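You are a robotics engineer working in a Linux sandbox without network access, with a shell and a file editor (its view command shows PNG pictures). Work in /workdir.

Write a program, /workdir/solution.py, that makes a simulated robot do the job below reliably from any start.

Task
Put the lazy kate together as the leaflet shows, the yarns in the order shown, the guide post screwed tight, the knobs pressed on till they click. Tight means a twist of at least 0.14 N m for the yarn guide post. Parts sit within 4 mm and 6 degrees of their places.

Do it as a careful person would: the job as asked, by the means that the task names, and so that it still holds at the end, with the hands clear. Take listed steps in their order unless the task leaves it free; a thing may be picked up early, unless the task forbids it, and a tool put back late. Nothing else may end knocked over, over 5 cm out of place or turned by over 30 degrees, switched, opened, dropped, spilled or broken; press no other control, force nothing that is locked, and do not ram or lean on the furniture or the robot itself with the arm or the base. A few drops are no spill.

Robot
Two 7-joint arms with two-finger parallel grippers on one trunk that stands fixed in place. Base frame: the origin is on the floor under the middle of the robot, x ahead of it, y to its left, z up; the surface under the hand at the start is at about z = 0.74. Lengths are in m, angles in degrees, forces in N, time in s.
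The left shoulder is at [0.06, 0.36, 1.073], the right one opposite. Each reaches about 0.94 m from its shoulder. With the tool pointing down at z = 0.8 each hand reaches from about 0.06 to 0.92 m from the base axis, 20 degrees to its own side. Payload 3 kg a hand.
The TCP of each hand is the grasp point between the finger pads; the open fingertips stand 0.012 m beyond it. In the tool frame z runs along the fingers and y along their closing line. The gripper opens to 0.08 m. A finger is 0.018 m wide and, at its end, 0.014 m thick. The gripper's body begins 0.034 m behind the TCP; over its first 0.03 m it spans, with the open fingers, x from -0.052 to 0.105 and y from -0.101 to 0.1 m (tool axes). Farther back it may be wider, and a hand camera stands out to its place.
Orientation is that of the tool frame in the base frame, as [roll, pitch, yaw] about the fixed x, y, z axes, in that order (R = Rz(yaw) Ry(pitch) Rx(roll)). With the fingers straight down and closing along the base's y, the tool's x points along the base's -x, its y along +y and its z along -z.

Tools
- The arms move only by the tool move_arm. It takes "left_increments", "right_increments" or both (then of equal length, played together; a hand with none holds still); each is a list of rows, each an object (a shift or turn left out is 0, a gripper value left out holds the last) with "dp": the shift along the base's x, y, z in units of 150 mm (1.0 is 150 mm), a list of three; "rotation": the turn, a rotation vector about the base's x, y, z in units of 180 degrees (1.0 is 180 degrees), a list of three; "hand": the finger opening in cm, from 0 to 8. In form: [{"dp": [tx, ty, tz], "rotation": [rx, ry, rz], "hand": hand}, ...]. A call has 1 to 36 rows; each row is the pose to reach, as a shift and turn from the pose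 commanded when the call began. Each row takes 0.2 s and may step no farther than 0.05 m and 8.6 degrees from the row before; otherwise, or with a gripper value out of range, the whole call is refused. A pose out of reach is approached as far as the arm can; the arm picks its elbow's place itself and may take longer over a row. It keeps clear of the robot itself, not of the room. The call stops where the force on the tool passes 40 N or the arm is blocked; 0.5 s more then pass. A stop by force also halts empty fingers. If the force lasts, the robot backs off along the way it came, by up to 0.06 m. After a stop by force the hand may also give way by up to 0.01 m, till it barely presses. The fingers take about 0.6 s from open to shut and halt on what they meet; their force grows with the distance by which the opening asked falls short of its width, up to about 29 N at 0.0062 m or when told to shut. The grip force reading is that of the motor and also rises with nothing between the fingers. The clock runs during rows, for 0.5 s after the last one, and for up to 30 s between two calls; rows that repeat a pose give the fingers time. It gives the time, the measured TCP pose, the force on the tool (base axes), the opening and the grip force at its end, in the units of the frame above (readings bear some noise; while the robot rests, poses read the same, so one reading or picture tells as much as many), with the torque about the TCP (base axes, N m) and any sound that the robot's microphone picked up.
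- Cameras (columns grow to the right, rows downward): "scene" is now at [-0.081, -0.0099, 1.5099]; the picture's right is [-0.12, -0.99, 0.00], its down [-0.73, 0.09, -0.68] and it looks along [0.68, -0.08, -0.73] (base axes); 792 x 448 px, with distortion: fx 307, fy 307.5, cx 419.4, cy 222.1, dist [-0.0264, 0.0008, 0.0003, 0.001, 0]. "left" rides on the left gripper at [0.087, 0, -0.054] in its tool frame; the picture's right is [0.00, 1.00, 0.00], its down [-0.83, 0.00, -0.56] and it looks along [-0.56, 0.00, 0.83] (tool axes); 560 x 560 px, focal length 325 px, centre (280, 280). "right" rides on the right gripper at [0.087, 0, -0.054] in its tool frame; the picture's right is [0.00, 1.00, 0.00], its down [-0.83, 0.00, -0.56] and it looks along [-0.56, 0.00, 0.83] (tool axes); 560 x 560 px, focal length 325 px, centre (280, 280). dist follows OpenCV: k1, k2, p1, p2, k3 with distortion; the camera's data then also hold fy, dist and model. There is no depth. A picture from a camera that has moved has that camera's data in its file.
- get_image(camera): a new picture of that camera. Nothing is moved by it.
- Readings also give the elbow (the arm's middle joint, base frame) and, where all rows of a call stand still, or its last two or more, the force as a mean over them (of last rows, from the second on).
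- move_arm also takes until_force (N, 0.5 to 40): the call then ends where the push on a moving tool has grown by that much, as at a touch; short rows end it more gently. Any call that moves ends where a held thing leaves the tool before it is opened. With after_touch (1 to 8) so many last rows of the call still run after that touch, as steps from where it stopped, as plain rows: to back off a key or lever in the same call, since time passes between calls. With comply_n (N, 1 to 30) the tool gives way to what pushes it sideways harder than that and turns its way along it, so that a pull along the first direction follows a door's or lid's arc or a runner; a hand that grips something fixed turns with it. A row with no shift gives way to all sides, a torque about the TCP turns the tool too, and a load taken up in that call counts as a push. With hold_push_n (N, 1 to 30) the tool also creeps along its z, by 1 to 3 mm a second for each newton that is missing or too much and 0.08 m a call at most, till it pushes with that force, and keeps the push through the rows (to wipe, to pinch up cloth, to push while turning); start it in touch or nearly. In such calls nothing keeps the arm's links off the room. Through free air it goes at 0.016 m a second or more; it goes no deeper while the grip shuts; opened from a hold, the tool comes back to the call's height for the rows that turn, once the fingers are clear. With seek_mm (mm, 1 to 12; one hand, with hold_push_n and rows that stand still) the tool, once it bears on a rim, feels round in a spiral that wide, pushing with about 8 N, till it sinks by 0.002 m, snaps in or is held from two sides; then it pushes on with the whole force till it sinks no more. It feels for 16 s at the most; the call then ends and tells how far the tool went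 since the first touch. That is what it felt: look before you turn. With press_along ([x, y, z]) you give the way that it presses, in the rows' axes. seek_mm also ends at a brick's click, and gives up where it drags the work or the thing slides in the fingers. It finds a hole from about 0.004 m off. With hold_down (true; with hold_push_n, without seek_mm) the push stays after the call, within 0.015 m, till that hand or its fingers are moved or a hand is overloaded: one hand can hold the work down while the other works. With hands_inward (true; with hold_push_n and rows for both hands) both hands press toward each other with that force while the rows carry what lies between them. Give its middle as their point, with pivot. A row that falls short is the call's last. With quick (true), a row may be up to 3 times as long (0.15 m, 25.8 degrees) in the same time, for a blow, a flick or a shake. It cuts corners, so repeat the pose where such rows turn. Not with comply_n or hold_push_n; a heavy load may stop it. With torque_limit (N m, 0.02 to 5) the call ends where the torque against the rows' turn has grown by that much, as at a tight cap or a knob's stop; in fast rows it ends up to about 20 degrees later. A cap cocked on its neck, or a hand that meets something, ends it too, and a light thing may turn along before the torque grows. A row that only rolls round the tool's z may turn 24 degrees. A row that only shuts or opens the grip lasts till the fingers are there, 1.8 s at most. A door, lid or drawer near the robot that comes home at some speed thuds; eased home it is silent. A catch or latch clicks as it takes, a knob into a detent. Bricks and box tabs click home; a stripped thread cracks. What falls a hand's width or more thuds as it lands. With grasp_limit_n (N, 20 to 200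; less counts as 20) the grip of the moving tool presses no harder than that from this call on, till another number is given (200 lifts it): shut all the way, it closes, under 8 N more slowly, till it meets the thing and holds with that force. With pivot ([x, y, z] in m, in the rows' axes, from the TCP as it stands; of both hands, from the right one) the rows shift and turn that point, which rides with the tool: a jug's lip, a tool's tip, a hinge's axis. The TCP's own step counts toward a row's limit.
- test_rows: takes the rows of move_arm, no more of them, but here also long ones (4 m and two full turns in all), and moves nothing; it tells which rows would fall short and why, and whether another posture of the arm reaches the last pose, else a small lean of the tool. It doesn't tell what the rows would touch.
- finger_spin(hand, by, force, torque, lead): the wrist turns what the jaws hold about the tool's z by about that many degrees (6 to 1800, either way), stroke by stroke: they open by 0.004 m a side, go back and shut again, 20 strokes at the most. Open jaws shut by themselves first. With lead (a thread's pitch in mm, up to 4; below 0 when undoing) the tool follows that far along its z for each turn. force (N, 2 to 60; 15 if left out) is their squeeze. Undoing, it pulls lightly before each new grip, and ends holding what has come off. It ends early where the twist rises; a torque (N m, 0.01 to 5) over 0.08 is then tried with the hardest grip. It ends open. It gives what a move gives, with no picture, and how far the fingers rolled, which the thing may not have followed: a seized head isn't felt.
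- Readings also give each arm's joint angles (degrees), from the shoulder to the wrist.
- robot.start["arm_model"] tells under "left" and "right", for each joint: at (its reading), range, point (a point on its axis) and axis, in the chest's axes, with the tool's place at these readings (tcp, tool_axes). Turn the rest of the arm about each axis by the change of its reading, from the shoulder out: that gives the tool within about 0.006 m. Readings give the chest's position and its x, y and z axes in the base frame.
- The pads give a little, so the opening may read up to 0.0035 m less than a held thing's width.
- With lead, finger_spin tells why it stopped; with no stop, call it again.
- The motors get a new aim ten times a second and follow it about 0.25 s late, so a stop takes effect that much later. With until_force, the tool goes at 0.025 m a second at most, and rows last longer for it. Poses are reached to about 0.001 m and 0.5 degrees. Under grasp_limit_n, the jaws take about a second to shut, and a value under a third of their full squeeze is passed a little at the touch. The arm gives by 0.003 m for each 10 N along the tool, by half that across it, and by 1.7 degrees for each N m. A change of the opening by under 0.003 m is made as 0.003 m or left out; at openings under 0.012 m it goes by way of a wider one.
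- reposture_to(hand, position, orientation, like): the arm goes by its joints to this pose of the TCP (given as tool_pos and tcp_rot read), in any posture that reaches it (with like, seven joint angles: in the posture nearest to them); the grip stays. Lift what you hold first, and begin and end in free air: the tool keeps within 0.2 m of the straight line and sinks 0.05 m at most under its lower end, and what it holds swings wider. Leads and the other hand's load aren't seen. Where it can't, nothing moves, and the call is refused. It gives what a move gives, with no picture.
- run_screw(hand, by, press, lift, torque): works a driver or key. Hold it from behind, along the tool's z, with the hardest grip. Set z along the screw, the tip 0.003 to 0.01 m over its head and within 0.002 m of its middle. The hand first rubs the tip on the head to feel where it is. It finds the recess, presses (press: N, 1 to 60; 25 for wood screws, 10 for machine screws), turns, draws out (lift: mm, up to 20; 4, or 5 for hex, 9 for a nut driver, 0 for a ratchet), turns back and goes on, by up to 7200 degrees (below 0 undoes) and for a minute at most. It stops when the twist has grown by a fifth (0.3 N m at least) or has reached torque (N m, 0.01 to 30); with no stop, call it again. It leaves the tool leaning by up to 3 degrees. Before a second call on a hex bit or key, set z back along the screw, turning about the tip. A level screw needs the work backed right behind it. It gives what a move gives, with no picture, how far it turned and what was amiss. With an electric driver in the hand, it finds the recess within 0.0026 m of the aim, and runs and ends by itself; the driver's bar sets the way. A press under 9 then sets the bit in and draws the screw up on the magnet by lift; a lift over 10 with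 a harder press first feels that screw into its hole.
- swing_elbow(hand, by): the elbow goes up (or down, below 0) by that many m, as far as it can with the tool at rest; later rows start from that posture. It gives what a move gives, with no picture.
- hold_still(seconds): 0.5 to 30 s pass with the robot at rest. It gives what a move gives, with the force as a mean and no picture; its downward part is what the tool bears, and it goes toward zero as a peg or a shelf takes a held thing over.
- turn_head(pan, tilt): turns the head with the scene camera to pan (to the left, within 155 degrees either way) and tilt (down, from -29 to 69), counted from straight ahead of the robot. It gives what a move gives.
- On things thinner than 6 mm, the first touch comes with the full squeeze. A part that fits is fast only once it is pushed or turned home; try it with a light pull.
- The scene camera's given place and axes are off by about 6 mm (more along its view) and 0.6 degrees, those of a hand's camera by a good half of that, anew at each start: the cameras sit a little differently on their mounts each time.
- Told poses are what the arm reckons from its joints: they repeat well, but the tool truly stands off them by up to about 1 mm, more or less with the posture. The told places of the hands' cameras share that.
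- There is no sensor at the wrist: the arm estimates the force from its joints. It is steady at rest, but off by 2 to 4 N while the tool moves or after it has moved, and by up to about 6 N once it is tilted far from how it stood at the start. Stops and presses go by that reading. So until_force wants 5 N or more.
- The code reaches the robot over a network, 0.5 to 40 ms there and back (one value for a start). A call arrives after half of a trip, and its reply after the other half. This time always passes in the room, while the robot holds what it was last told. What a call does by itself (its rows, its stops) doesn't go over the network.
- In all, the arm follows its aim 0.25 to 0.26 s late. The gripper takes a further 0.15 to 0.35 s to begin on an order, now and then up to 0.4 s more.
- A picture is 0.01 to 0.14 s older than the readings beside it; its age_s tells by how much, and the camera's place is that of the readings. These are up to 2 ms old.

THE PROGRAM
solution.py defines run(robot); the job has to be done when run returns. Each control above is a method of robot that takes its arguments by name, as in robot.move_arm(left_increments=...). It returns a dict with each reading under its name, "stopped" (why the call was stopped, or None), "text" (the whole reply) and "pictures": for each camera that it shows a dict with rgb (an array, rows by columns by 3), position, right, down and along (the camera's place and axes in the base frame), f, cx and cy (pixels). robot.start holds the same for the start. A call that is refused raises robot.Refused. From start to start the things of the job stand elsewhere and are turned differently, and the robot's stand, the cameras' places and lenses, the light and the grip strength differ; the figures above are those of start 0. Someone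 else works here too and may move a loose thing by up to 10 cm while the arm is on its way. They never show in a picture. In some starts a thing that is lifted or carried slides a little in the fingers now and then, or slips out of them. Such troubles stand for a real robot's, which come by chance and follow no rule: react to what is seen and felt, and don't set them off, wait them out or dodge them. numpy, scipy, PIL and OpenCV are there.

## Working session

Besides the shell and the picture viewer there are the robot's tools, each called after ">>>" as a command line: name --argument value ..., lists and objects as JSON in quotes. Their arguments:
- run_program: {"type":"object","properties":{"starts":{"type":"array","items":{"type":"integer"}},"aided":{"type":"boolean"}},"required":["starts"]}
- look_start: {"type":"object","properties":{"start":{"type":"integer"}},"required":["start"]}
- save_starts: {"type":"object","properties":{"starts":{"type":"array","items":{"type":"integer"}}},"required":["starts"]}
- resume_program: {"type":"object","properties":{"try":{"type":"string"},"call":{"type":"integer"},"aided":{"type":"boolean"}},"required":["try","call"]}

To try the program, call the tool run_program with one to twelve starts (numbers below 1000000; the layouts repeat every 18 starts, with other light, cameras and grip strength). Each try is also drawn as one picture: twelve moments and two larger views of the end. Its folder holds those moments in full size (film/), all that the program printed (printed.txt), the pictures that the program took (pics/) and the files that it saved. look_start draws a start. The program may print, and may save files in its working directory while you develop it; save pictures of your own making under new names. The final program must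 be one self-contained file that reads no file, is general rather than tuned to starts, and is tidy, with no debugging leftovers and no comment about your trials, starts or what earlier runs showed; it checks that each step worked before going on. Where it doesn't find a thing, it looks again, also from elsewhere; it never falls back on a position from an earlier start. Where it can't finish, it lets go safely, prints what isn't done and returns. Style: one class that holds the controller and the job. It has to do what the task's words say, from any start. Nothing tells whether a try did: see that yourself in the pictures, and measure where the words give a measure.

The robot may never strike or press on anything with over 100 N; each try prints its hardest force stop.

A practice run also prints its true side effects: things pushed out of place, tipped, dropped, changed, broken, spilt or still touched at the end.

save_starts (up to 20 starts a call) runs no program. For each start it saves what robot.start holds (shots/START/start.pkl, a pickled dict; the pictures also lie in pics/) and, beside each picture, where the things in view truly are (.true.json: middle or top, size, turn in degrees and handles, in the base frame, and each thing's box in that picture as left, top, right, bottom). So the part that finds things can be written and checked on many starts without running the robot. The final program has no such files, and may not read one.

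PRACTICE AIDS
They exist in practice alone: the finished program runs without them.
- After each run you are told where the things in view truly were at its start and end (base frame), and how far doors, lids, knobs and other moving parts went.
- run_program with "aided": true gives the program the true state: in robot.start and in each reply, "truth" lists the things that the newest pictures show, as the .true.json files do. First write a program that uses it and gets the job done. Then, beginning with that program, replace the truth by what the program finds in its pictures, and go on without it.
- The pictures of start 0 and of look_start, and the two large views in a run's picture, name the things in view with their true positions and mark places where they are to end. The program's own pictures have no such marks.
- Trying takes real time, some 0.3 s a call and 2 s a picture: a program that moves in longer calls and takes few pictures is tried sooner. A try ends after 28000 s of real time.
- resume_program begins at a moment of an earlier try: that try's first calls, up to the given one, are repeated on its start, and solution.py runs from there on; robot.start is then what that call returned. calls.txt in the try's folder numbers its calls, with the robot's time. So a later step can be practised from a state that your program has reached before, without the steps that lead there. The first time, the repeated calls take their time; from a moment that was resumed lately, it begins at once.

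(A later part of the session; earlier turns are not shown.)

>>> run_program --starts '[1048,1049,1050,1051,1052,1053,1054,1055,1056,1057,1058,1059]'

```text
start 1048: the program ran to its end; ended at 988 s after 605 calls; force stops 0; side effects: none; picture: runs/065_start1048/film.png
truly, at the start (base frame, m): steel spindle middle [0.685, 0.245, 0.814], turned -90.0 degrees; cork brake pad middle [0.512, 0.429, 0.752], turned 132.0 degrees; red yarn bobbin middle [0.586, -0.22, 0.788], turned -96.0 degrees; steel spindle middle [0.685, 0.3, 0.814], turned -90.0 degrees; cork brake pad middle [0.586, 0.376, 0.752], turned -85.0 degrees; white yarn bobbin middle [0.502, -0.177, 0.788], turned 28.0 degrees; steel spindle middle [0.685, 0.355, 0.814], turned -90.0 degrees; cork brake pad middle [0.504, 0.243, 0.752], turned -43.0 degrees; blue yarn bobbin middle [0.602, -0.298, 0.788], turned 1.0 degrees; end knob middle [0.725, 0.309, 0.759], turned -111.0 degrees; end knob middle [0.738, 0.4, 0.759], turned 48.0 degrees; end knob middle [0.583, 0.232, 0.759], turned 137.0 degrees; yarn guide post middle [0.472, -0.282, 0.761], turned 121.0 degrees; kate base middle [0.575, 0.03, 0.77], turned -90.0 degrees; grey work board middle [0.595, 0.03, 0.757], turned -90.0 degrees; lazy kate leaflet middle [0.892, 0.043, 0.873], turned -86.0 degrees
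truly, at the end (base frame, m): red yarn bobbin middle [0.597, 0.125, 0.827], turned -97.0 degrees; steel spindle middle [0.597, 0.03, 0.819], turned -88.0 degrees; white yarn bobbin middle [0.597, 0.029, 0.827], turned 28.0 degrees; blue yarn bobbin middle [0.597, -0.065, 0.827], turned 1.0 degrees; end knob middle [0.597, 0.03, 0.883], turned -138.0 degrees; end knob middle [0.597, 0.125, 0.883], turned 3.0 degrees; end knob middle [0.597, -0.065, 0.883], turned 137.0 degrees; yarn guide post middle [0.527, 0.03, 0.816], turned 90.0 degrees
The guide post is in its place.
The right spindle is in its place.
The middle spindle is in its place.
The left spindle is in its place.
The right cork pad is in its place.
The middle cork pad is in its place.
The left cork pad is in its place.
The right bobbin is in its place.
The middle bobbin is in its place.
The left bobbin is in its place.
The right knob is in its place.
The middle knob is in its place.
The left knob is in its place.
The lazy kate is assembled.

start 1049: the program ran to its end; ended at 1056 s after 605 calls; force stops 0; side effects: none; picture: runs/065_start1049/film.png
truly, at the start (base frame, m): steel spindle middle [0.735, 0.095, 0.814], turned -90.0 degrees; cork brake pad middle [0.776, 0.263, 0.752], turned 144.0 degrees; red yarn bobbin middle [0.603, -0.332, 0.788], turned -64.0 degrees; steel spindle middle [0.735, 0.15, 0.814], turned -90.0 degrees; cork brake pad middle [0.485, -0.065, 0.751], turned 14.0 degrees; white yarn bobbin middle [0.813, -0.492, 0.786], turned -59.0 degrees; steel spindle middle [0.735, 0.205, 0.814], turned -90.0 degrees; cork brake pad middle [0.793, 0.123, 0.752], turned 114.0 degrees; blue yarn bobbin middle [0.634, -0.535, 0.785], turned 54.0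 degrees; end knob middle [0.492, -0.178, 0.759], turned -169.0 degrees; end knob middle [0.656, 0.247, 0.759], turned 13.0 degrees; end knob middle [0.581, 0.173, 0.759], turned -61.0 degrees; yarn guide post middle [0.502, -0.432, 0.761], turned -128.0 degrees; kate base middle [0.625, -0.12, 0.77], turned -90.0 degrees; grey work board middle [0.645, -0.12, 0.757], turned -90.0 degrees
truly, at the end (base frame, m): red yarn bobbin middle [0.647, -0.026, 0.827], turned -49.0 degrees; cork brake pad middle [0.647, -0.215, 0.782], turned 25.0 degrees; white yarn bobbin middle [0.647, -0.121, 0.827], turned -13.0 degrees; cork brake pad middle [0.647, -0.121, 0.782], turned 129.0 degrees; blue yarn bobbin middle [0.647, -0.215, 0.827], turned 54.0 degrees; end knob middle [0.647, -0.215, 0.883], turned -170.0 degrees; end knob middle [0.647, -0.026, 0.883], turned 10.0 degrees; end knob middle [0.647, -0.12, 0.883], turned -62.0 degrees; yarn guide post middle [0.577, -0.12, 0.816], turned 90.0 degrees
Setback: the right arm didn't get there: None
The guide post is in its place.
The right spindle is in its place.
The middle spindle is in its place.
The left spindle is in its place.
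The right cork pad is in its place.
The middle cork pad is in its place.
The left cork pad is in its place.
The right bobbin is in its place.
The middle bobbin is in its place.
The left bobbin is in its place.
The right knob is in its place.
The middle knob is in its place.
The left knob is in its place.
The lazy kate is assembled.

start 1050: the program ran to its end; ended at 1034 s after 589 calls; force stops 0; side effects: none; picture: runs/065_start1050/film.png
truly, at the start (base frame, m): steel spindle middle [0.685, 0.195, 0.814], turned -90.0 degrees; cork brake pad middle [0.621, 0.391, 0.75], turned 78.0 degrees; red yarn bobbin middle [0.653, -0.418, 0.788], turned 2.0 degrees; steel spindle middle [0.685, 0.25, 0.814], turned -90.0 degrees; cork brake pad middle [0.443, 0.026, 0.752], turned 84.0 degrees; white yarn bobbin middle [0.575, -0.31, 0.788], turned 63.0 degrees; steel spindle middle [0.685, 0.305, 0.814], turned -90.0 degrees; cork brake pad middle [0.576, 0.181, 0.752], turned -93.0 degrees; blue yarn bobbin middle [0.747, -0.292, 0.788], turned -31.0 degrees; end knob middle [0.398, 0.135, 0.751], turned 60.0 degrees; end knob middle [0.564, 0.364, 0.759], turned -38.0 degrees; end knob middle [0.723, 0.339, 0.759], turned 168.0 degrees; yarn guide post middle [0.45, -0.309, 0.761], turned -27.0 degrees; kate base middle [0.575, -0.02, 0.77], turned -90.0 degrees; grey work board middle [0.595, -0.02, 0.757], turned -90.0 degrees; lazy kate leaflet middle [0.884, -0.02, 0.873], turned -90.0 degrees
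truly, at the end (base frame, m): red yarn bobbin middle [0.596, 0.074, 0.827], turned 34.0 degrees; cork brake pad middle [0.597, -0.115, 0.782], turned 115.0 degrees; white yarn bobbin middle [0.596, -0.021, 0.827], turned 78.0 degrees; blue yarn bobbin middle [0.597, -0.116, 0.827], turned -17.0 degrees; end knob middle [0.597, -0.115, 0.883], turned -130.0 degrees; end knob middle [0.596, 0.074, 0.883], turned -32.0 degrees; end knob middle [0.596, -0.02, 0.883], turned -179.0 degrees; yarn guide post middle [0.526, -0.02, 0.816], turned 91.0 degrees
The guide post is in its place.
The right spindle is in its place.
The middle spindle is in its place.
The left spindle is in its place.
The right cork pad is in its place.
The middle cork pad is in its place.
The left cork pad is in its place.
The right bobbin is in its place.
The middle bobbin is in its place.
The left bobbin is in its place.
Setback: the knob has slipped out of the fingers
The right knob is in its place.
The middle knob is in its place.
The left knob is in its place.
The lazy kate is assembled.

start 1051: the program ran to its end; ended at 963 s after 573 calls; force stops 0; side effects: none; picture: runs/065_start1051/film.png
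truly, at the start (base frame, m): steel spindle middle [0.785, 0.145, 0.814], turned -90.0 degrees; cork brake pad middle [0.846, 0.283, 0.752], turned -99.0 degrees; red yarn bobbin middle [0.783, -0.332, 0.788], turned 7.0 degrees; steel spindle middle [0.785, 0.2, 0.814], turned -90.0 degrees; cork brake pad middle [0.545, 0.042, 0.752], turned 165.0 degrees; white yarn bobbin middle [0.678, -0.422, 0.788], turned 80.0 degrees; steel spindle middle [0.785, 0.255, 0.814], turned -90.0 degrees; cork brake pad middle [0.585, 0.128, 0.752], turned 19.0 degrees; blue yarn bobbin middle [0.847, -0.414, 0.788], turned -139.0 degrees; end knob middle [0.561, -0.084, 0.759], turned -69.0 degrees; end knob middle [0.662, 0.16, 0.759], turned -90.0 degrees; end knob middle [0.641, 0.107, 0.759], turned -80.0 degrees; yarn guide post middle [0.564, -0.424, 0.761], turned -28.0 degrees; kate base middle [0.675, -0.07, 0.77], turned -90.0 degrees; grey work board middle [0.695, -0.07, 0.757], turned -90.0 degrees
truly, at the end (base frame, m): steel spindle middle [0.696, -0.165, 0.819], turned -60.0 degrees; red yarn bobbin middle [0.696, 0.025, 0.827], turned 38.0 degrees; cork brake pad middle [0.696, -0.165, 0.782], turned 164.0 degrees; white yarn bobbin middle [0.696, -0.07, 0.827], turned 95.0 degrees; cork brake pad middle [0.696, -0.071, 0.782], turned 35.0 degrees; blue yarn bobbin middle [0.696, -0.166, 0.827], turned -125.0 degrees; end knob middle [0.696, -0.165, 0.883], turned -98.0 degrees; end knob middle [0.696, 0.025, 0.883], turned -93.0 degrees; end knob middle [0.696, -0.07, 0.883], turned -65.0 degrees; yarn guide post middle [0.626, -0.071, 0.816], turned 94.0 degrees
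The guide post is in its place.
The right spindle is in its place.
The middle spindle is in its place.
The left spindle is in its place.
The right cork pad is in its place.
The middle cork pad is in its place.
The left cork pad is in its place.
The right bobbin is in its place.
The middle bobbin is in its place.
The left bobbin is in its place.
The right knob is in its place.
The middle knob is in its place.
The left knob is in its place.
The lazy kate is assembled.

start 1052: the program ran to its end; ended at 1053 s after 634 calls; force stops 0; side effects: none; picture: runs/065_start1052/film.png
truly, at the start (base frame, m): steel spindle middle [0.685, 0.195, 0.814], turned -90.0 degrees; cork brake pad middle [0.461, 0.017, 0.752], turned 0.0 degrees; red yarn bobbin middle [0.664, -0.25, 0.788], turned 121.0 degrees; steel spindle middle [0.685, 0.25, 0.814], turned -90.0 degrees; cork brake pad middle [0.511, 0.244, 0.752], turned -100.0 degrees; white yarn bobbin middle [0.479, -0.26, 0.788], turned 132.0 degrees; steel spindle middle [0.685, 0.305, 0.814], turned -90.0 degrees; cork brake pad middle [0.594, 0.37, 0.752], turned -133.0 degrees; blue yarn bobbin middle [0.698, -0.437, 0.785], turned 40.0 degrees; end knob middle [0.728, 0.223, 0.759], turned 66.0 degrees; end knob middle [0.508, 0.182, 0.759], turned 119.0 degrees; end knob middle [0.513, 0.371, 0.759], turned 149.0 degrees; yarn guide post middle [0.539, -0.35, 0.761], turned 161.0 degrees; kate base middle [0.575, -0.02, 0.77], turned -90.0 degrees; grey work board middle [0.595, -0.02, 0.757], turned -90.0 degrees; lazy kate leaflet middle [0.884, -0.001, 0.873], turned -89.0 degrees
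truly, at the end (base frame, m): cork brake pad middle [0.598, -0.115, 0.782], turned 46.0 degrees; red yarn bobbin middle [0.599, 0.075, 0.827], turned 120.0 degrees; white yarn bobbin middle [0.599, -0.021, 0.827], turned 131.0 degrees; blue yarn bobbin middle [0.598, -0.115, 0.827], turned 41.0 degrees; end knob middle [0.598, 0.075, 0.883], turned 56.0 degrees; end knob middle [0.597, -0.115, 0.883], turned 74.0 degrees; end knob middle [0.598, -0.02, 0.883], turned 149.0 degrees; yarn guide post middle [0.528, -0.02, 0.816], turned 90.0 degrees
The guide post is in its place.
The right spindle is in its place.
The middle spindle is in its place.
The left spindle is in its place.
Setback: the cork pad isn't where it was
The right cork pad is in its place.
The middle cork pad is in its place.
The left cork pad is in its place.
The right bobbin is in its place.
The middle bobbin is in its place.
The left bobbin is in its place.
The right knob is in its place.
The middle knob is in its place.
The left knob is in its place.
The lazy kate is assembled.

start 1053: the program ran to its end; ended at 962 s after 587 calls; force stops 0; side effects: none; picture: runs/065_start1053/film.png
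truly, at the start (base frame, m): steel spindle middle [0.685, 0.195, 0.814], turned -90.0 degrees; cork brake pad middle [0.503, 0.244, 0.752], turned -47.0 degrees; red yarn bobbin middle [0.459, -0.112, 0.788], turned 176.0 degrees; steel spindle middle [0.685, 0.25, 0.814], turned -90.0 degrees; cork brake pad middle [0.748, 0.209, 0.752], turned -166.0 degrees; white yarn bobbin middle [0.451, -0.216, 0.788], turned 72.0 degrees; steel spindle middle [0.685, 0.305, 0.814], turned -90.0 degrees; cork brake pad middle [0.641, 0.345, 0.752], turned -113.0 degrees; blue yarn bobbin middle [0.722, -0.258, 0.788], turned 32.0 degrees; end knob middle [0.453, 0.402, 0.752], turned 1.0 degrees; end knob middle [0.419, 0.021, 0.752], turned -92.0 degrees; end knob middle [0.454, 0.155, 0.759], turned 123.0 degrees; yarn guide post middle [0.516, -0.323, 0.761], turned -51.0 degrees; kate base middle [0.575, -0.02, 0.77], turned -90.0 degrees; grey work board middle [0.595, -0.02, 0.757], turned -90.0 degrees; lazy kate leaflet middle [0.879, -0.042, 0.873], turned -90.0 degrees
truly, at the end (base frame, m): red yarn bobbin middle [0.597, 0.075, 0.827], turned 177.0 degrees; steel spindle middle [0.597, -0.02, 0.819], turned -89.0 degrees; cork brake pad middle [0.596, -0.115, 0.782], turned -174.0 degrees; white yarn bobbin middle [0.597, -0.02, 0.827], turned 54.0 degrees; blue yarn bobbin middle [0.598, -0.115, 0.827], turned 32.0 degrees; end knob middle [0.597, 0.075, 0.883], turned -44.0 degrees; end knob middle [0.598, -0.115, 0.883], turned -110.0 degrees; end knob middle [0.597, -0.02, 0.883], turned 124.0 degrees; yarn guide post middle [0.527, -0.02, 0.816], turned 90.0 degrees
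The guide post is in its place.
The right spindle is in its place.
The middle spindle is in its place.
The left spindle is in its place.
The right cork pad is in its place.
Setback: the cork pad isn't where it was
The middle cork pad is in its place.
The left cork pad is in its place.
The right bobbin is in its place.
The middle bobbin is in its place.
The left bobbin is in its place.
The right knob is in its place.
The middle knob is in its place.
The left knob is in its place.
The lazy kate is assembled.

start 1054: the program ran to its end; ended at 1073 s after 608 calls; force stops 0; side effects: none; picture: runs/065_start1054/film.png
truly, at the start (base frame, m): steel spindle middle [0.685, 0.095, 0.814], turned -90.0 degrees; cork brake pad middle [0.444, -0.127, 0.752], turned 79.0 degrees; red yarn bobbin middle [0.727, -0.438, 0.788], turned 165.0 degrees; steel spindle middle [0.685, 0.15, 0.814], turned -90.0 degrees; cork brake pad middle [0.636, 0.192, 0.752], turned 148.0 degrees; white yarn bobbin middle [0.539, -0.325, 0.788], turned -153.0 degrees; steel spindle middle [0.685, 0.205, 0.814], turned -90.0 degrees; cork brake pad middle [0.656, 0.277, 0.752], turned 157.0 degrees; blue yarn bobbin middle [0.577, -0.487, 0.788], turned -7.0 degrees; end knob middle [0.495, 0.077, 0.759], turned -115.0 degrees; end knob middle [0.492, 0.192, 0.759], turned -16.0 degrees; end knob middle [0.547, 0.25, 0.759], turned 59.0 degrees; yarn guide post middle [0.455, -0.452, 0.761], turned -49.0 degrees; kate base middle [0.575, -0.12, 0.77], turned -90.0 degrees; grey work board middle [0.595, -0.12, 0.757], turned -90.0 degrees; lazy kate leaflet middle [0.871, -0.157, 0.873], turned -88.0 degrees
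truly, at the end (base frame, m): steel spindle middle [0.597, -0.216, 0.819], turned -121.0 degrees; cork brake pad middle [0.597, -0.215, 0.782], turned 79.0 degrees; red yarn bobbin middle [0.597, -0.025, 0.827], turned 162.0 degrees; steel spindle middle [0.597, -0.121, 0.82], turned -89.0 degrees; cork brake pad middle [0.597, -0.12, 0.782], turned 133.0 degrees; white yarn bobbin middle [0.597, -0.121, 0.827], turned -153.0 degrees; steel spindle middle [0.597, -0.025, 0.819], turned -89.0 degrees; blue yarn bobbin middle [0.597, -0.215, 0.827], turned -3.0 degrees; end knob middle [0.597, -0.025, 0.883], turned -101.0 degrees; end knob middle [0.597, -0.216, 0.883], turned -17.0 degrees; end knob middle [0.597, -0.122, 0.883], turned 61.0 degrees; yarn guide post middle [0.527, -0.12, 0.816], turned 90.0 degrees
The guide post is in its place.
The right spindle is in its place.
The middle spindle is in its place.
The left spindle is in its place.
The right cork pad is in its place.
The middle cork pad is in its place.
The left cork pad is in its place.
The right bobbin is in its place.
The middle bobbin is in its place.
Setback: the bobbin isn't where it was seen
The left bobbin is in its place.
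The right knob is in its place.
The middle knob is in its place.
The left knob is in its place.
The lazy kate is assembled.

start 1055: the program ran to its end; ended at 1030 s after 592 calls; force stops 0; side effects: none; picture: runs/065_start1055/film.png
truly, at the start (base frame, m): steel spindle middle [0.685, 0.095, 0.814], turned -90.0 degrees; cork brake pad middle [0.462, 0.103, 0.752], turned 93.0 degrees; red yarn bobbin middle [0.423, -0.274, 0.785], turned -168.0 degrees; steel spindle middle [0.685, 0.15, 0.814], turned -90.0 degrees; cork brake pad middle [0.613, 0.256, 0.752], turned -127.0 degrees; white yarn bobbin middle [0.455, -0.099, 0.788], turned -174.0 degrees; steel spindle middle [0.685, 0.205, 0.814], turned -90.0 degrees; cork brake pad middle [0.731, 0.276, 0.752], turned 110.0 degrees; blue yarn bobbin middle [0.463, -0.385, 0.788], turned 49.0 degrees; end knob middle [0.747, 0.144, 0.759], turned -35.0 degrees; end knob middle [0.549, 0.165, 0.759], turned 123.0 degrees; end knob middle [0.449, 0.011, 0.759], turned -80.0 degrees; yarn guide post middle [0.463, -0.464, 0.761], turned 29.0 degrees; kate base middle [0.575, -0.12, 0.77], turned -90.0 degrees; grey work board middle [0.595, -0.12, 0.757], turned -90.0 degrees; lazy kate leaflet middle [0.888, -0.12, 0.873], turned -92.0 degrees
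truly, at the end (base frame, m): steel spindle middle [0.597, -0.215, 0.819], turned -122.0 degrees; cork brake pad middle [0.597, -0.215, 0.782], turned 93.0 degrees; red yarn bobbin middle [0.597, -0.026, 0.827], turned -124.0 degrees; cork brake pad middle [0.597, -0.12, 0.782], turned -127.0 degrees; white yarn bobbin middle [0.597, -0.121, 0.827], turned 170.0 degrees; blue yarn bobbin middle [0.597, -0.216, 0.827], turned 48.0 degrees; end knob middle [0.597, -0.025, 0.883], turned -36.0 degrees; end knob middle [0.597, -0.12, 0.883], turned 125.0 degrees; end knob middle [0.597, -0.215, 0.883], turned -75.0 degrees; yarn guide post middle [0.527, -0.12, 0.816], turned 89.0 degrees
The guide post is in its place.
The right spindle is in its place.
The middle spindle is in its place.
The left spindle is in its place.
The right cork pad is in its place.
The middle cork pad is in its place.
The left cork pad is in its place.
The right bobbin is in its place.
The middle bobbin is in its place.
The left bobbin is in its place.
The right knob is in its place.
The middle knob is in its place.
The left knob is in its place.
The lazy kate is assembled.

start 1056: the program ran to its end; ended at 1084 s after 628 calls; force stops 0; side effects: none; picture: runs/065_start1056/film.png
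truly, at the start (base frame, m): steel spindle middle [0.785, 0.095, 0.814], turned -90.0 degrees; cork brake pad middle [0.599, 0.246, 0.752], turned -94.0 degrees; red yarn bobbin middle [0.554, -0.314, 0.788], turned 119.0 degrees; steel spindle middle [0.785, 0.15, 0.814], turned -90.0 degrees; cork brake pad middle [0.857, 0.243, 0.751], turned -146.0 degrees; white yarn bobbin middle [0.767, -0.497, 0.788], turned 102.0 degrees; steel spindle middle [0.785, 0.205, 0.814], turned -90.0 degrees; cork brake pad middle [0.746, 0.275, 0.752], turned -41.0 degrees; blue yarn bobbin middle [0.687, -0.461, 0.788], turned -66.0 degrees; end knob middle [0.712, 0.137, 0.759], turned 22.0 degrees; end knob middle [0.576, 0.118, 0.759], turned 54.0 degrees; end knob middle [0.84, 0.141, 0.759], turned -112.0 degrees; yarn guide post middle [0.599, -0.444, 0.761], turned -126.0 degrees; kate base middle [0.675, -0.12, 0.77], turned -90.0 degrees; grey work board middle [0.695, -0.12, 0.757], turned -90.0 degrees
truly, at the end (base frame, m): steel spindle middle [0.696, -0.215, 0.819], turned -89.0 degrees; cork brake pad middle [0.696, -0.215, 0.782], turned -80.0 degrees; red yarn bobbin middle [0.697, -0.025, 0.827], turned 153.0 degrees; steel spindle middle [0.696, -0.12, 0.819], turned -91.0 degrees; white yarn bobbin middle [0.696, -0.12, 0.827], turned 133.0 degrees; cork brake pad middle [0.696, -0.12, 0.782], turned 15.0 degrees; blue yarn bobbin middle [0.696, -0.215, 0.827], turned -69.0 degrees; end knob middle [0.696, -0.215, 0.883], turned 22.0 degrees; end knob middle [0.697, -0.025, 0.883], turned 54.0 degrees; end knob middle [0.696, -0.12, 0.883], turned -113.0 degrees; yarn guide post middle [0.627, -0.12, 0.816], turned 90.0 degrees
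The guide post is in its place.
The right spindle is in its place.
The middle spindle is in its place.
The left spindle is in its place.
Setback: the cork pad isn't where it was
The right cork pad is in its place.
The middle cork pad is in its place.
The left cork pad is in its place.
The right bobbin is in its place.
The middle bobbin is in its place.
The left bobbin is in its place.
The right knob is in its place.
The middle knob is in its place.
The left knob is in its place.
The lazy kate is assembled.

start 1057: the program ran to its end; ended at 1072 s after 630 calls; force stops 0; side effects: none; picture: runs/065_start1057/film.png
truly, at the start (base frame, m): steel spindle middle [0.685, 0.145, 0.814], turned -90.0 degrees; cork brake pad middle [0.742, 0.229, 0.752], turned 156.0 degrees; red yarn bobbin middle [0.658, -0.403, 0.788], turned 61.0 degrees; steel spindle middle [0.685, 0.2, 0.814], turned -90.0 degrees; cork brake pad middle [0.533, 0.261, 0.752], turned 88.0 degrees; white yarn bobbin middle [0.531, -0.334, 0.788], turned 64.0 degrees; steel spindle middle [0.685, 0.255, 0.814], turned -90.0 degrees; cork brake pad middle [0.614, 0.238, 0.752], turned 149.0 degrees; blue yarn bobbin middle [0.748, -0.409, 0.788], turned 145.0 degrees; end knob middle [0.46, 0.009, 0.759], turned -13.0 degrees; end knob middle [0.427, 0.059, 0.755], turned 22.0 degrees; end knob middle [0.683, 0.311, 0.759], turned -97.0 degrees; yarn guide post middle [0.51, -0.397, 0.761], turned -105.0 degrees; kate base middle [0.575, -0.07, 0.77], turned -90.0 degrees; grey work board middle [0.595, -0.07, 0.757], turned -90.0 degrees; lazy kate leaflet middle [0.891, -0.044, 0.873], turned -90.0 degrees
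truly, at the end (base frame, m): steel spindle middle [0.597, -0.165, 0.819], turned -91.0 degrees; red yarn bobbin middle [0.597, 0.025, 0.827], turned 89.0 degrees; white yarn bobbin middle [0.597, -0.071, 0.827], turned 64.0 degrees; cork brake pad middle [0.597, -0.165, 0.782], turned 153.0 degrees; blue yarn bobbin middle [0.597, -0.165, 0.827], turned 159.0 degrees; end knob middle [0.597, -0.165, 0.883], turned 2.0 degrees; end knob middle [0.597, -0.07, 0.883], turned 35.0 degrees; end knob middle [0.597, 0.025, 0.883], turned -98.0 degrees; yarn guide post middle [0.527, -0.07, 0.816], turned 89.0 degrees
Setback: the fingers didn't get round the guide post
The guide post is in its place.
The right spindle is in its place.
The middle spindle is in its place.
The left spindle is in its place.
The right cork pad is in its place.
The middle cork pad is in its place.
The left cork pad is in its place.
The right bobbin is in its place.
The middle bobbin is in its place.
The left bobbin is in its place.
The right knob is in its place.
The middle knob is in its place.
The left knob is in its place.
The lazy kate is assembled.

start 1058: the program ran to its end; ended at 979 s after 587 calls; force stops 0; side effects: none; picture: runs/065_start1058/film.png
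truly, at the start (base frame, m): steel spindle middle [0.685, 0.245, 0.814], turned -90.0 degrees; cork brake pad middle [0.528, 0.434, 0.751], turned -139.0 degrees; red yarn bobbin middle [0.672, -0.356, 0.788], turned -113.0 degrees; steel spindle middle [0.685, 0.3, 0.814], turned -90.0 degrees; cork brake pad middle [0.436, 0.208, 0.751], turned 154.0 degrees; white yarn bobbin middle [0.45, -0.168, 0.788], turned 157.0 degrees; steel spindle middle [0.685, 0.355, 0.814], turned -90.0 degrees; cork brake pad middle [0.734, 0.255, 0.752], turned -117.0 degrees; blue yarn bobbin middle [0.767, -0.239, 0.785], turned 99.0 degrees; end knob middle [0.473, -0.052, 0.759], turned -122.0 degrees; end knob middle [0.692, 0.419, 0.759], turned -38.0 degrees; end knob middle [0.747, 0.326, 0.759], turned 63.0 degrees; yarn guide post middle [0.514, -0.278, 0.761], turned 36.0 degrees; kate base middle [0.575, 0.03, 0.77], turned -90.0 degrees; grey work board middle [0.595, 0.03, 0.757], turned -90.0 degrees; lazy kate leaflet middle [0.892, 0.062, 0.873], turned -93.0 degrees
truly, at the end (base frame, m): steel spindle middle [0.596, -0.066, 0.819], turned -89.0 degrees; red yarn bobbin middle [0.596, 0.124, 0.827], turned -97.0 degrees; cork brake pad middle [0.597, -0.065, 0.782], turned 160.0 degrees; white yarn bobbin middle [0.596, 0.029, 0.827], turned 173.0 degrees; blue yarn bobbin middle [0.596, -0.066, 0.827], turned 114.0 degrees; end knob middle [0.596, -0.066, 0.883], turned -149.0 degrees; end knob middle [0.596, 0.124, 0.883], turned -38.0 degrees; end knob middle [0.596, 0.03, 0.883], turned 19.0 degrees; yarn guide post middle [0.526, 0.03, 0.816], turned 89.0 degrees
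The guide post is in its place.
The right spindle is in its place.
The middle spindle is in its place.
Setback: the spindle has slipped out of the fingers
The left spindle is in its place.
Setback: the cork pad has slipped out of the fingers
The right cork pad is in its place.
The middle cork pad is in its place.
The left cork pad is in its place.
The right bobbin is in its place.
The middle bobbin is in its place.
The left bobbin is in its place.
The right knob is in its place.
The middle knob is in its place.
The left knob is in its place.
The lazy kate is assembled.

start 1059: the program ran to its end; ended at 1095 s after 643 calls; force stops 0; side effects: none; picture: runs/065_start1059/film.png
truly, at the start (base frame, m): steel spindle middle [0.785, 0.195, 0.814], turned -90.0 degrees; cork brake pad middle [0.555, 0.058, 0.752], turned 89.0 degrees; red yarn bobbin middle [0.555, -0.268, 0.788], turned 99.0 degrees; steel spindle middle [0.785, 0.25, 0.814], turned -90.0 degrees; cork brake pad middle [0.69, 0.307, 0.752], turned -153.0 degrees; white yarn bobbin middle [0.553, -0.151, 0.788], turned 104.0 degrees; steel spindle middle [0.785, 0.305, 0.814], turned -90.0 degrees; cork brake pad middle [0.569, 0.206, 0.752], turned -177.0 degrees; blue yarn bobbin middle [0.776, -0.346, 0.788], turned 160.0 degrees; end knob middle [0.696, 0.392, 0.755], turned 131.0 degrees; end knob middle [0.643, 0.225, 0.759], turned 109.0 degrees; end knob middle [0.77, 0.36, 0.759], turned 157.0 degrees; yarn guide post middle [0.645, -0.385, 0.761], turned -159.0 degrees; kate base middle [0.675, -0.02, 0.77], turned -90.0 degrees; grey work board middle [0.695, -0.02, 0.757], turned -90.0 degrees
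truly, at the end (base frame, m): cork brake pad middle [0.697, -0.115, 0.782], turned 104.0 degrees; red yarn bobbin middle [0.697, 0.074, 0.827], turned 55.0 degrees; white yarn bobbin middle [0.697, -0.021, 0.827], turned 90.0 degrees; blue yarn bobbin middle [0.698, -0.115, 0.827], turned -156.0 degrees; end knob middle [0.698, -0.021, 0.883], turned 127.0 degrees; end knob middle [0.697, -0.115, 0.883], turned -179.0 degrees; end knob middle [0.697, 0.074, 0.883], turned 151.0 degrees; yarn guide post middle [0.627, -0.02, 0.816], turned 91.0 degrees
Setback: the guide post isn't where it was seen
The guide post is in its place.
The right spindle is in its place.
The middle spindle is in its place.
The left spindle is in its place.
The right cork pad is in its place.
The middle cork pad is in its place.
The left cork pad is in its place.
The right bobbin is in its place.
The middle bobbin is in its place.
The left bobbin is in its place.
The right knob is in its place.
The middle knob is in its place.
The left knob is in its place.
The lazy kate is assembled.
```

```bash
cd /workdir; cmp solution.py dev/final_e.py && cmp solution.py runs/065_start1059/solution.py && echo same; awk 'length>100' solution.py | wc -l; grep -n "open(\|pickle\|truth\|imwrite\|np.load\|np.save" solution.py; grep -c "^class " solution.py; grep -n "print(" solution.py; cat runs/065_start10*/printed.txt | grep Setback | sort | uniq -c
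python3 - <<'EOF'
import ast,re
src=open('/workdir/solution.py').read(); t=ast.parse(src)
names=[n.name for n in ast.walk(t) if isinstance(n,ast.FunctionDef)]+[x.id for n in t.body if isinstance(n,ast.Assign) for g in n.targets for x in ast.walk(g) if isinstance(x,ast.Name)]
print('unused:',[n for n in set(names) if len(re.findall(r'\b'+n+r'\b',src))<2])
EOF
```

```text
same
0
1
2139:                print(f"Setback: {trouble}")
2197:                print(f"The {seat.name} is in its place.")
2199:            print(f"Giving up: {trouble}")
2203:            print("The hands could not be drawn back.")
2205:        print("Not done: " + ", ".join(left_over) if left_over else "The lazy kate is assembled.")
      1 Setback: the bobbin isn't where it was seen
      1 Setback: the cork pad has slipped out of the fingers
      3 Setback: the cork pad isn't where it was
      1 Setback: the fingers didn't get round the guide post
      1 Setback: the guide post isn't where it was seen
      1 Setback: the knob has slipped out of the fingers
      1 Setback: the right arm didn't get there: None
      1 Setback: the spindle has slipped out of the fingers
unused: ['__init__']
```

View /workdir/runs/065_start1058/film.png

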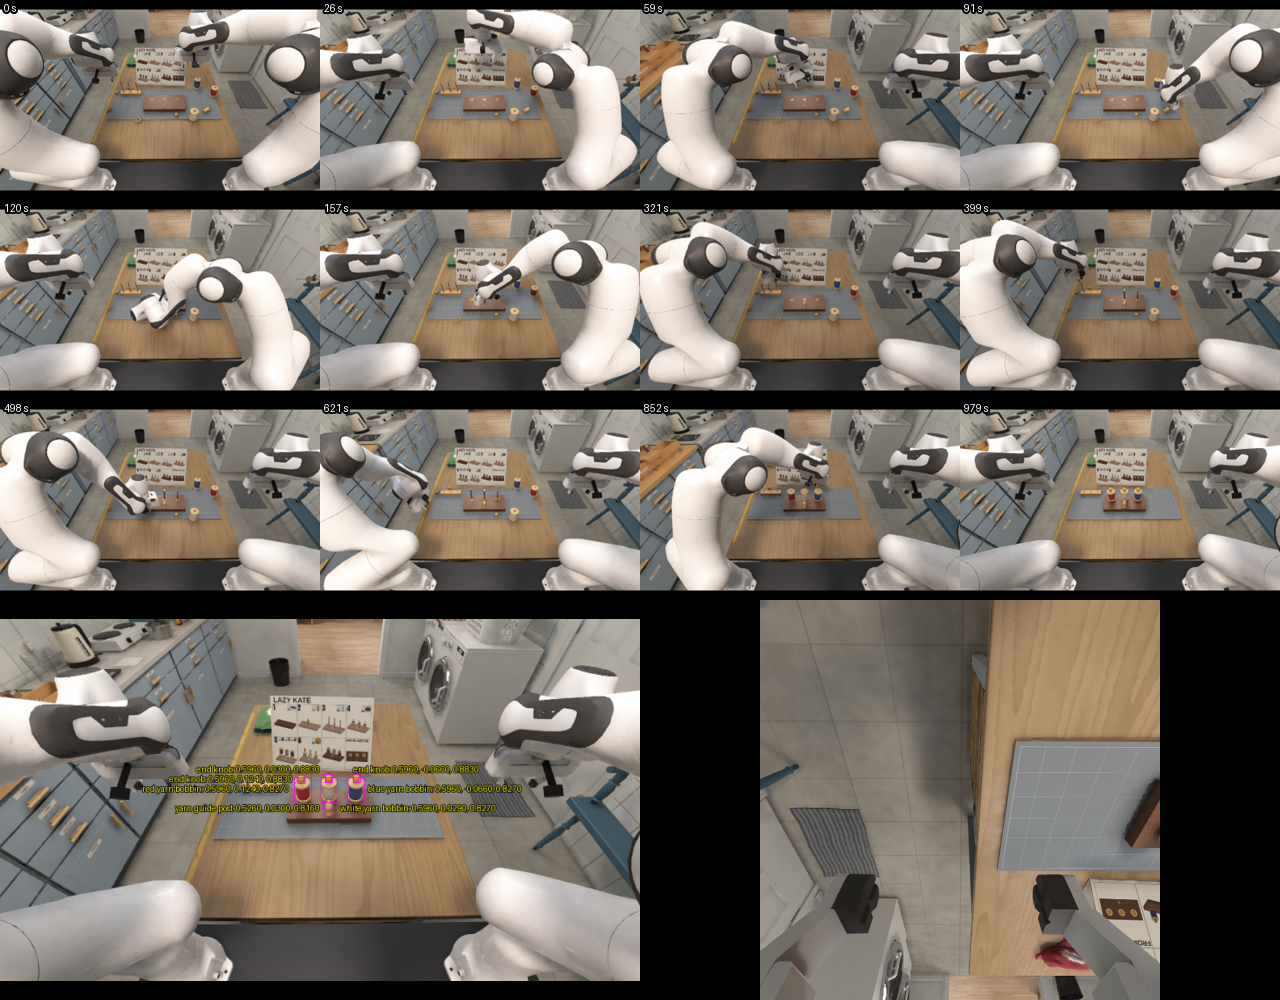

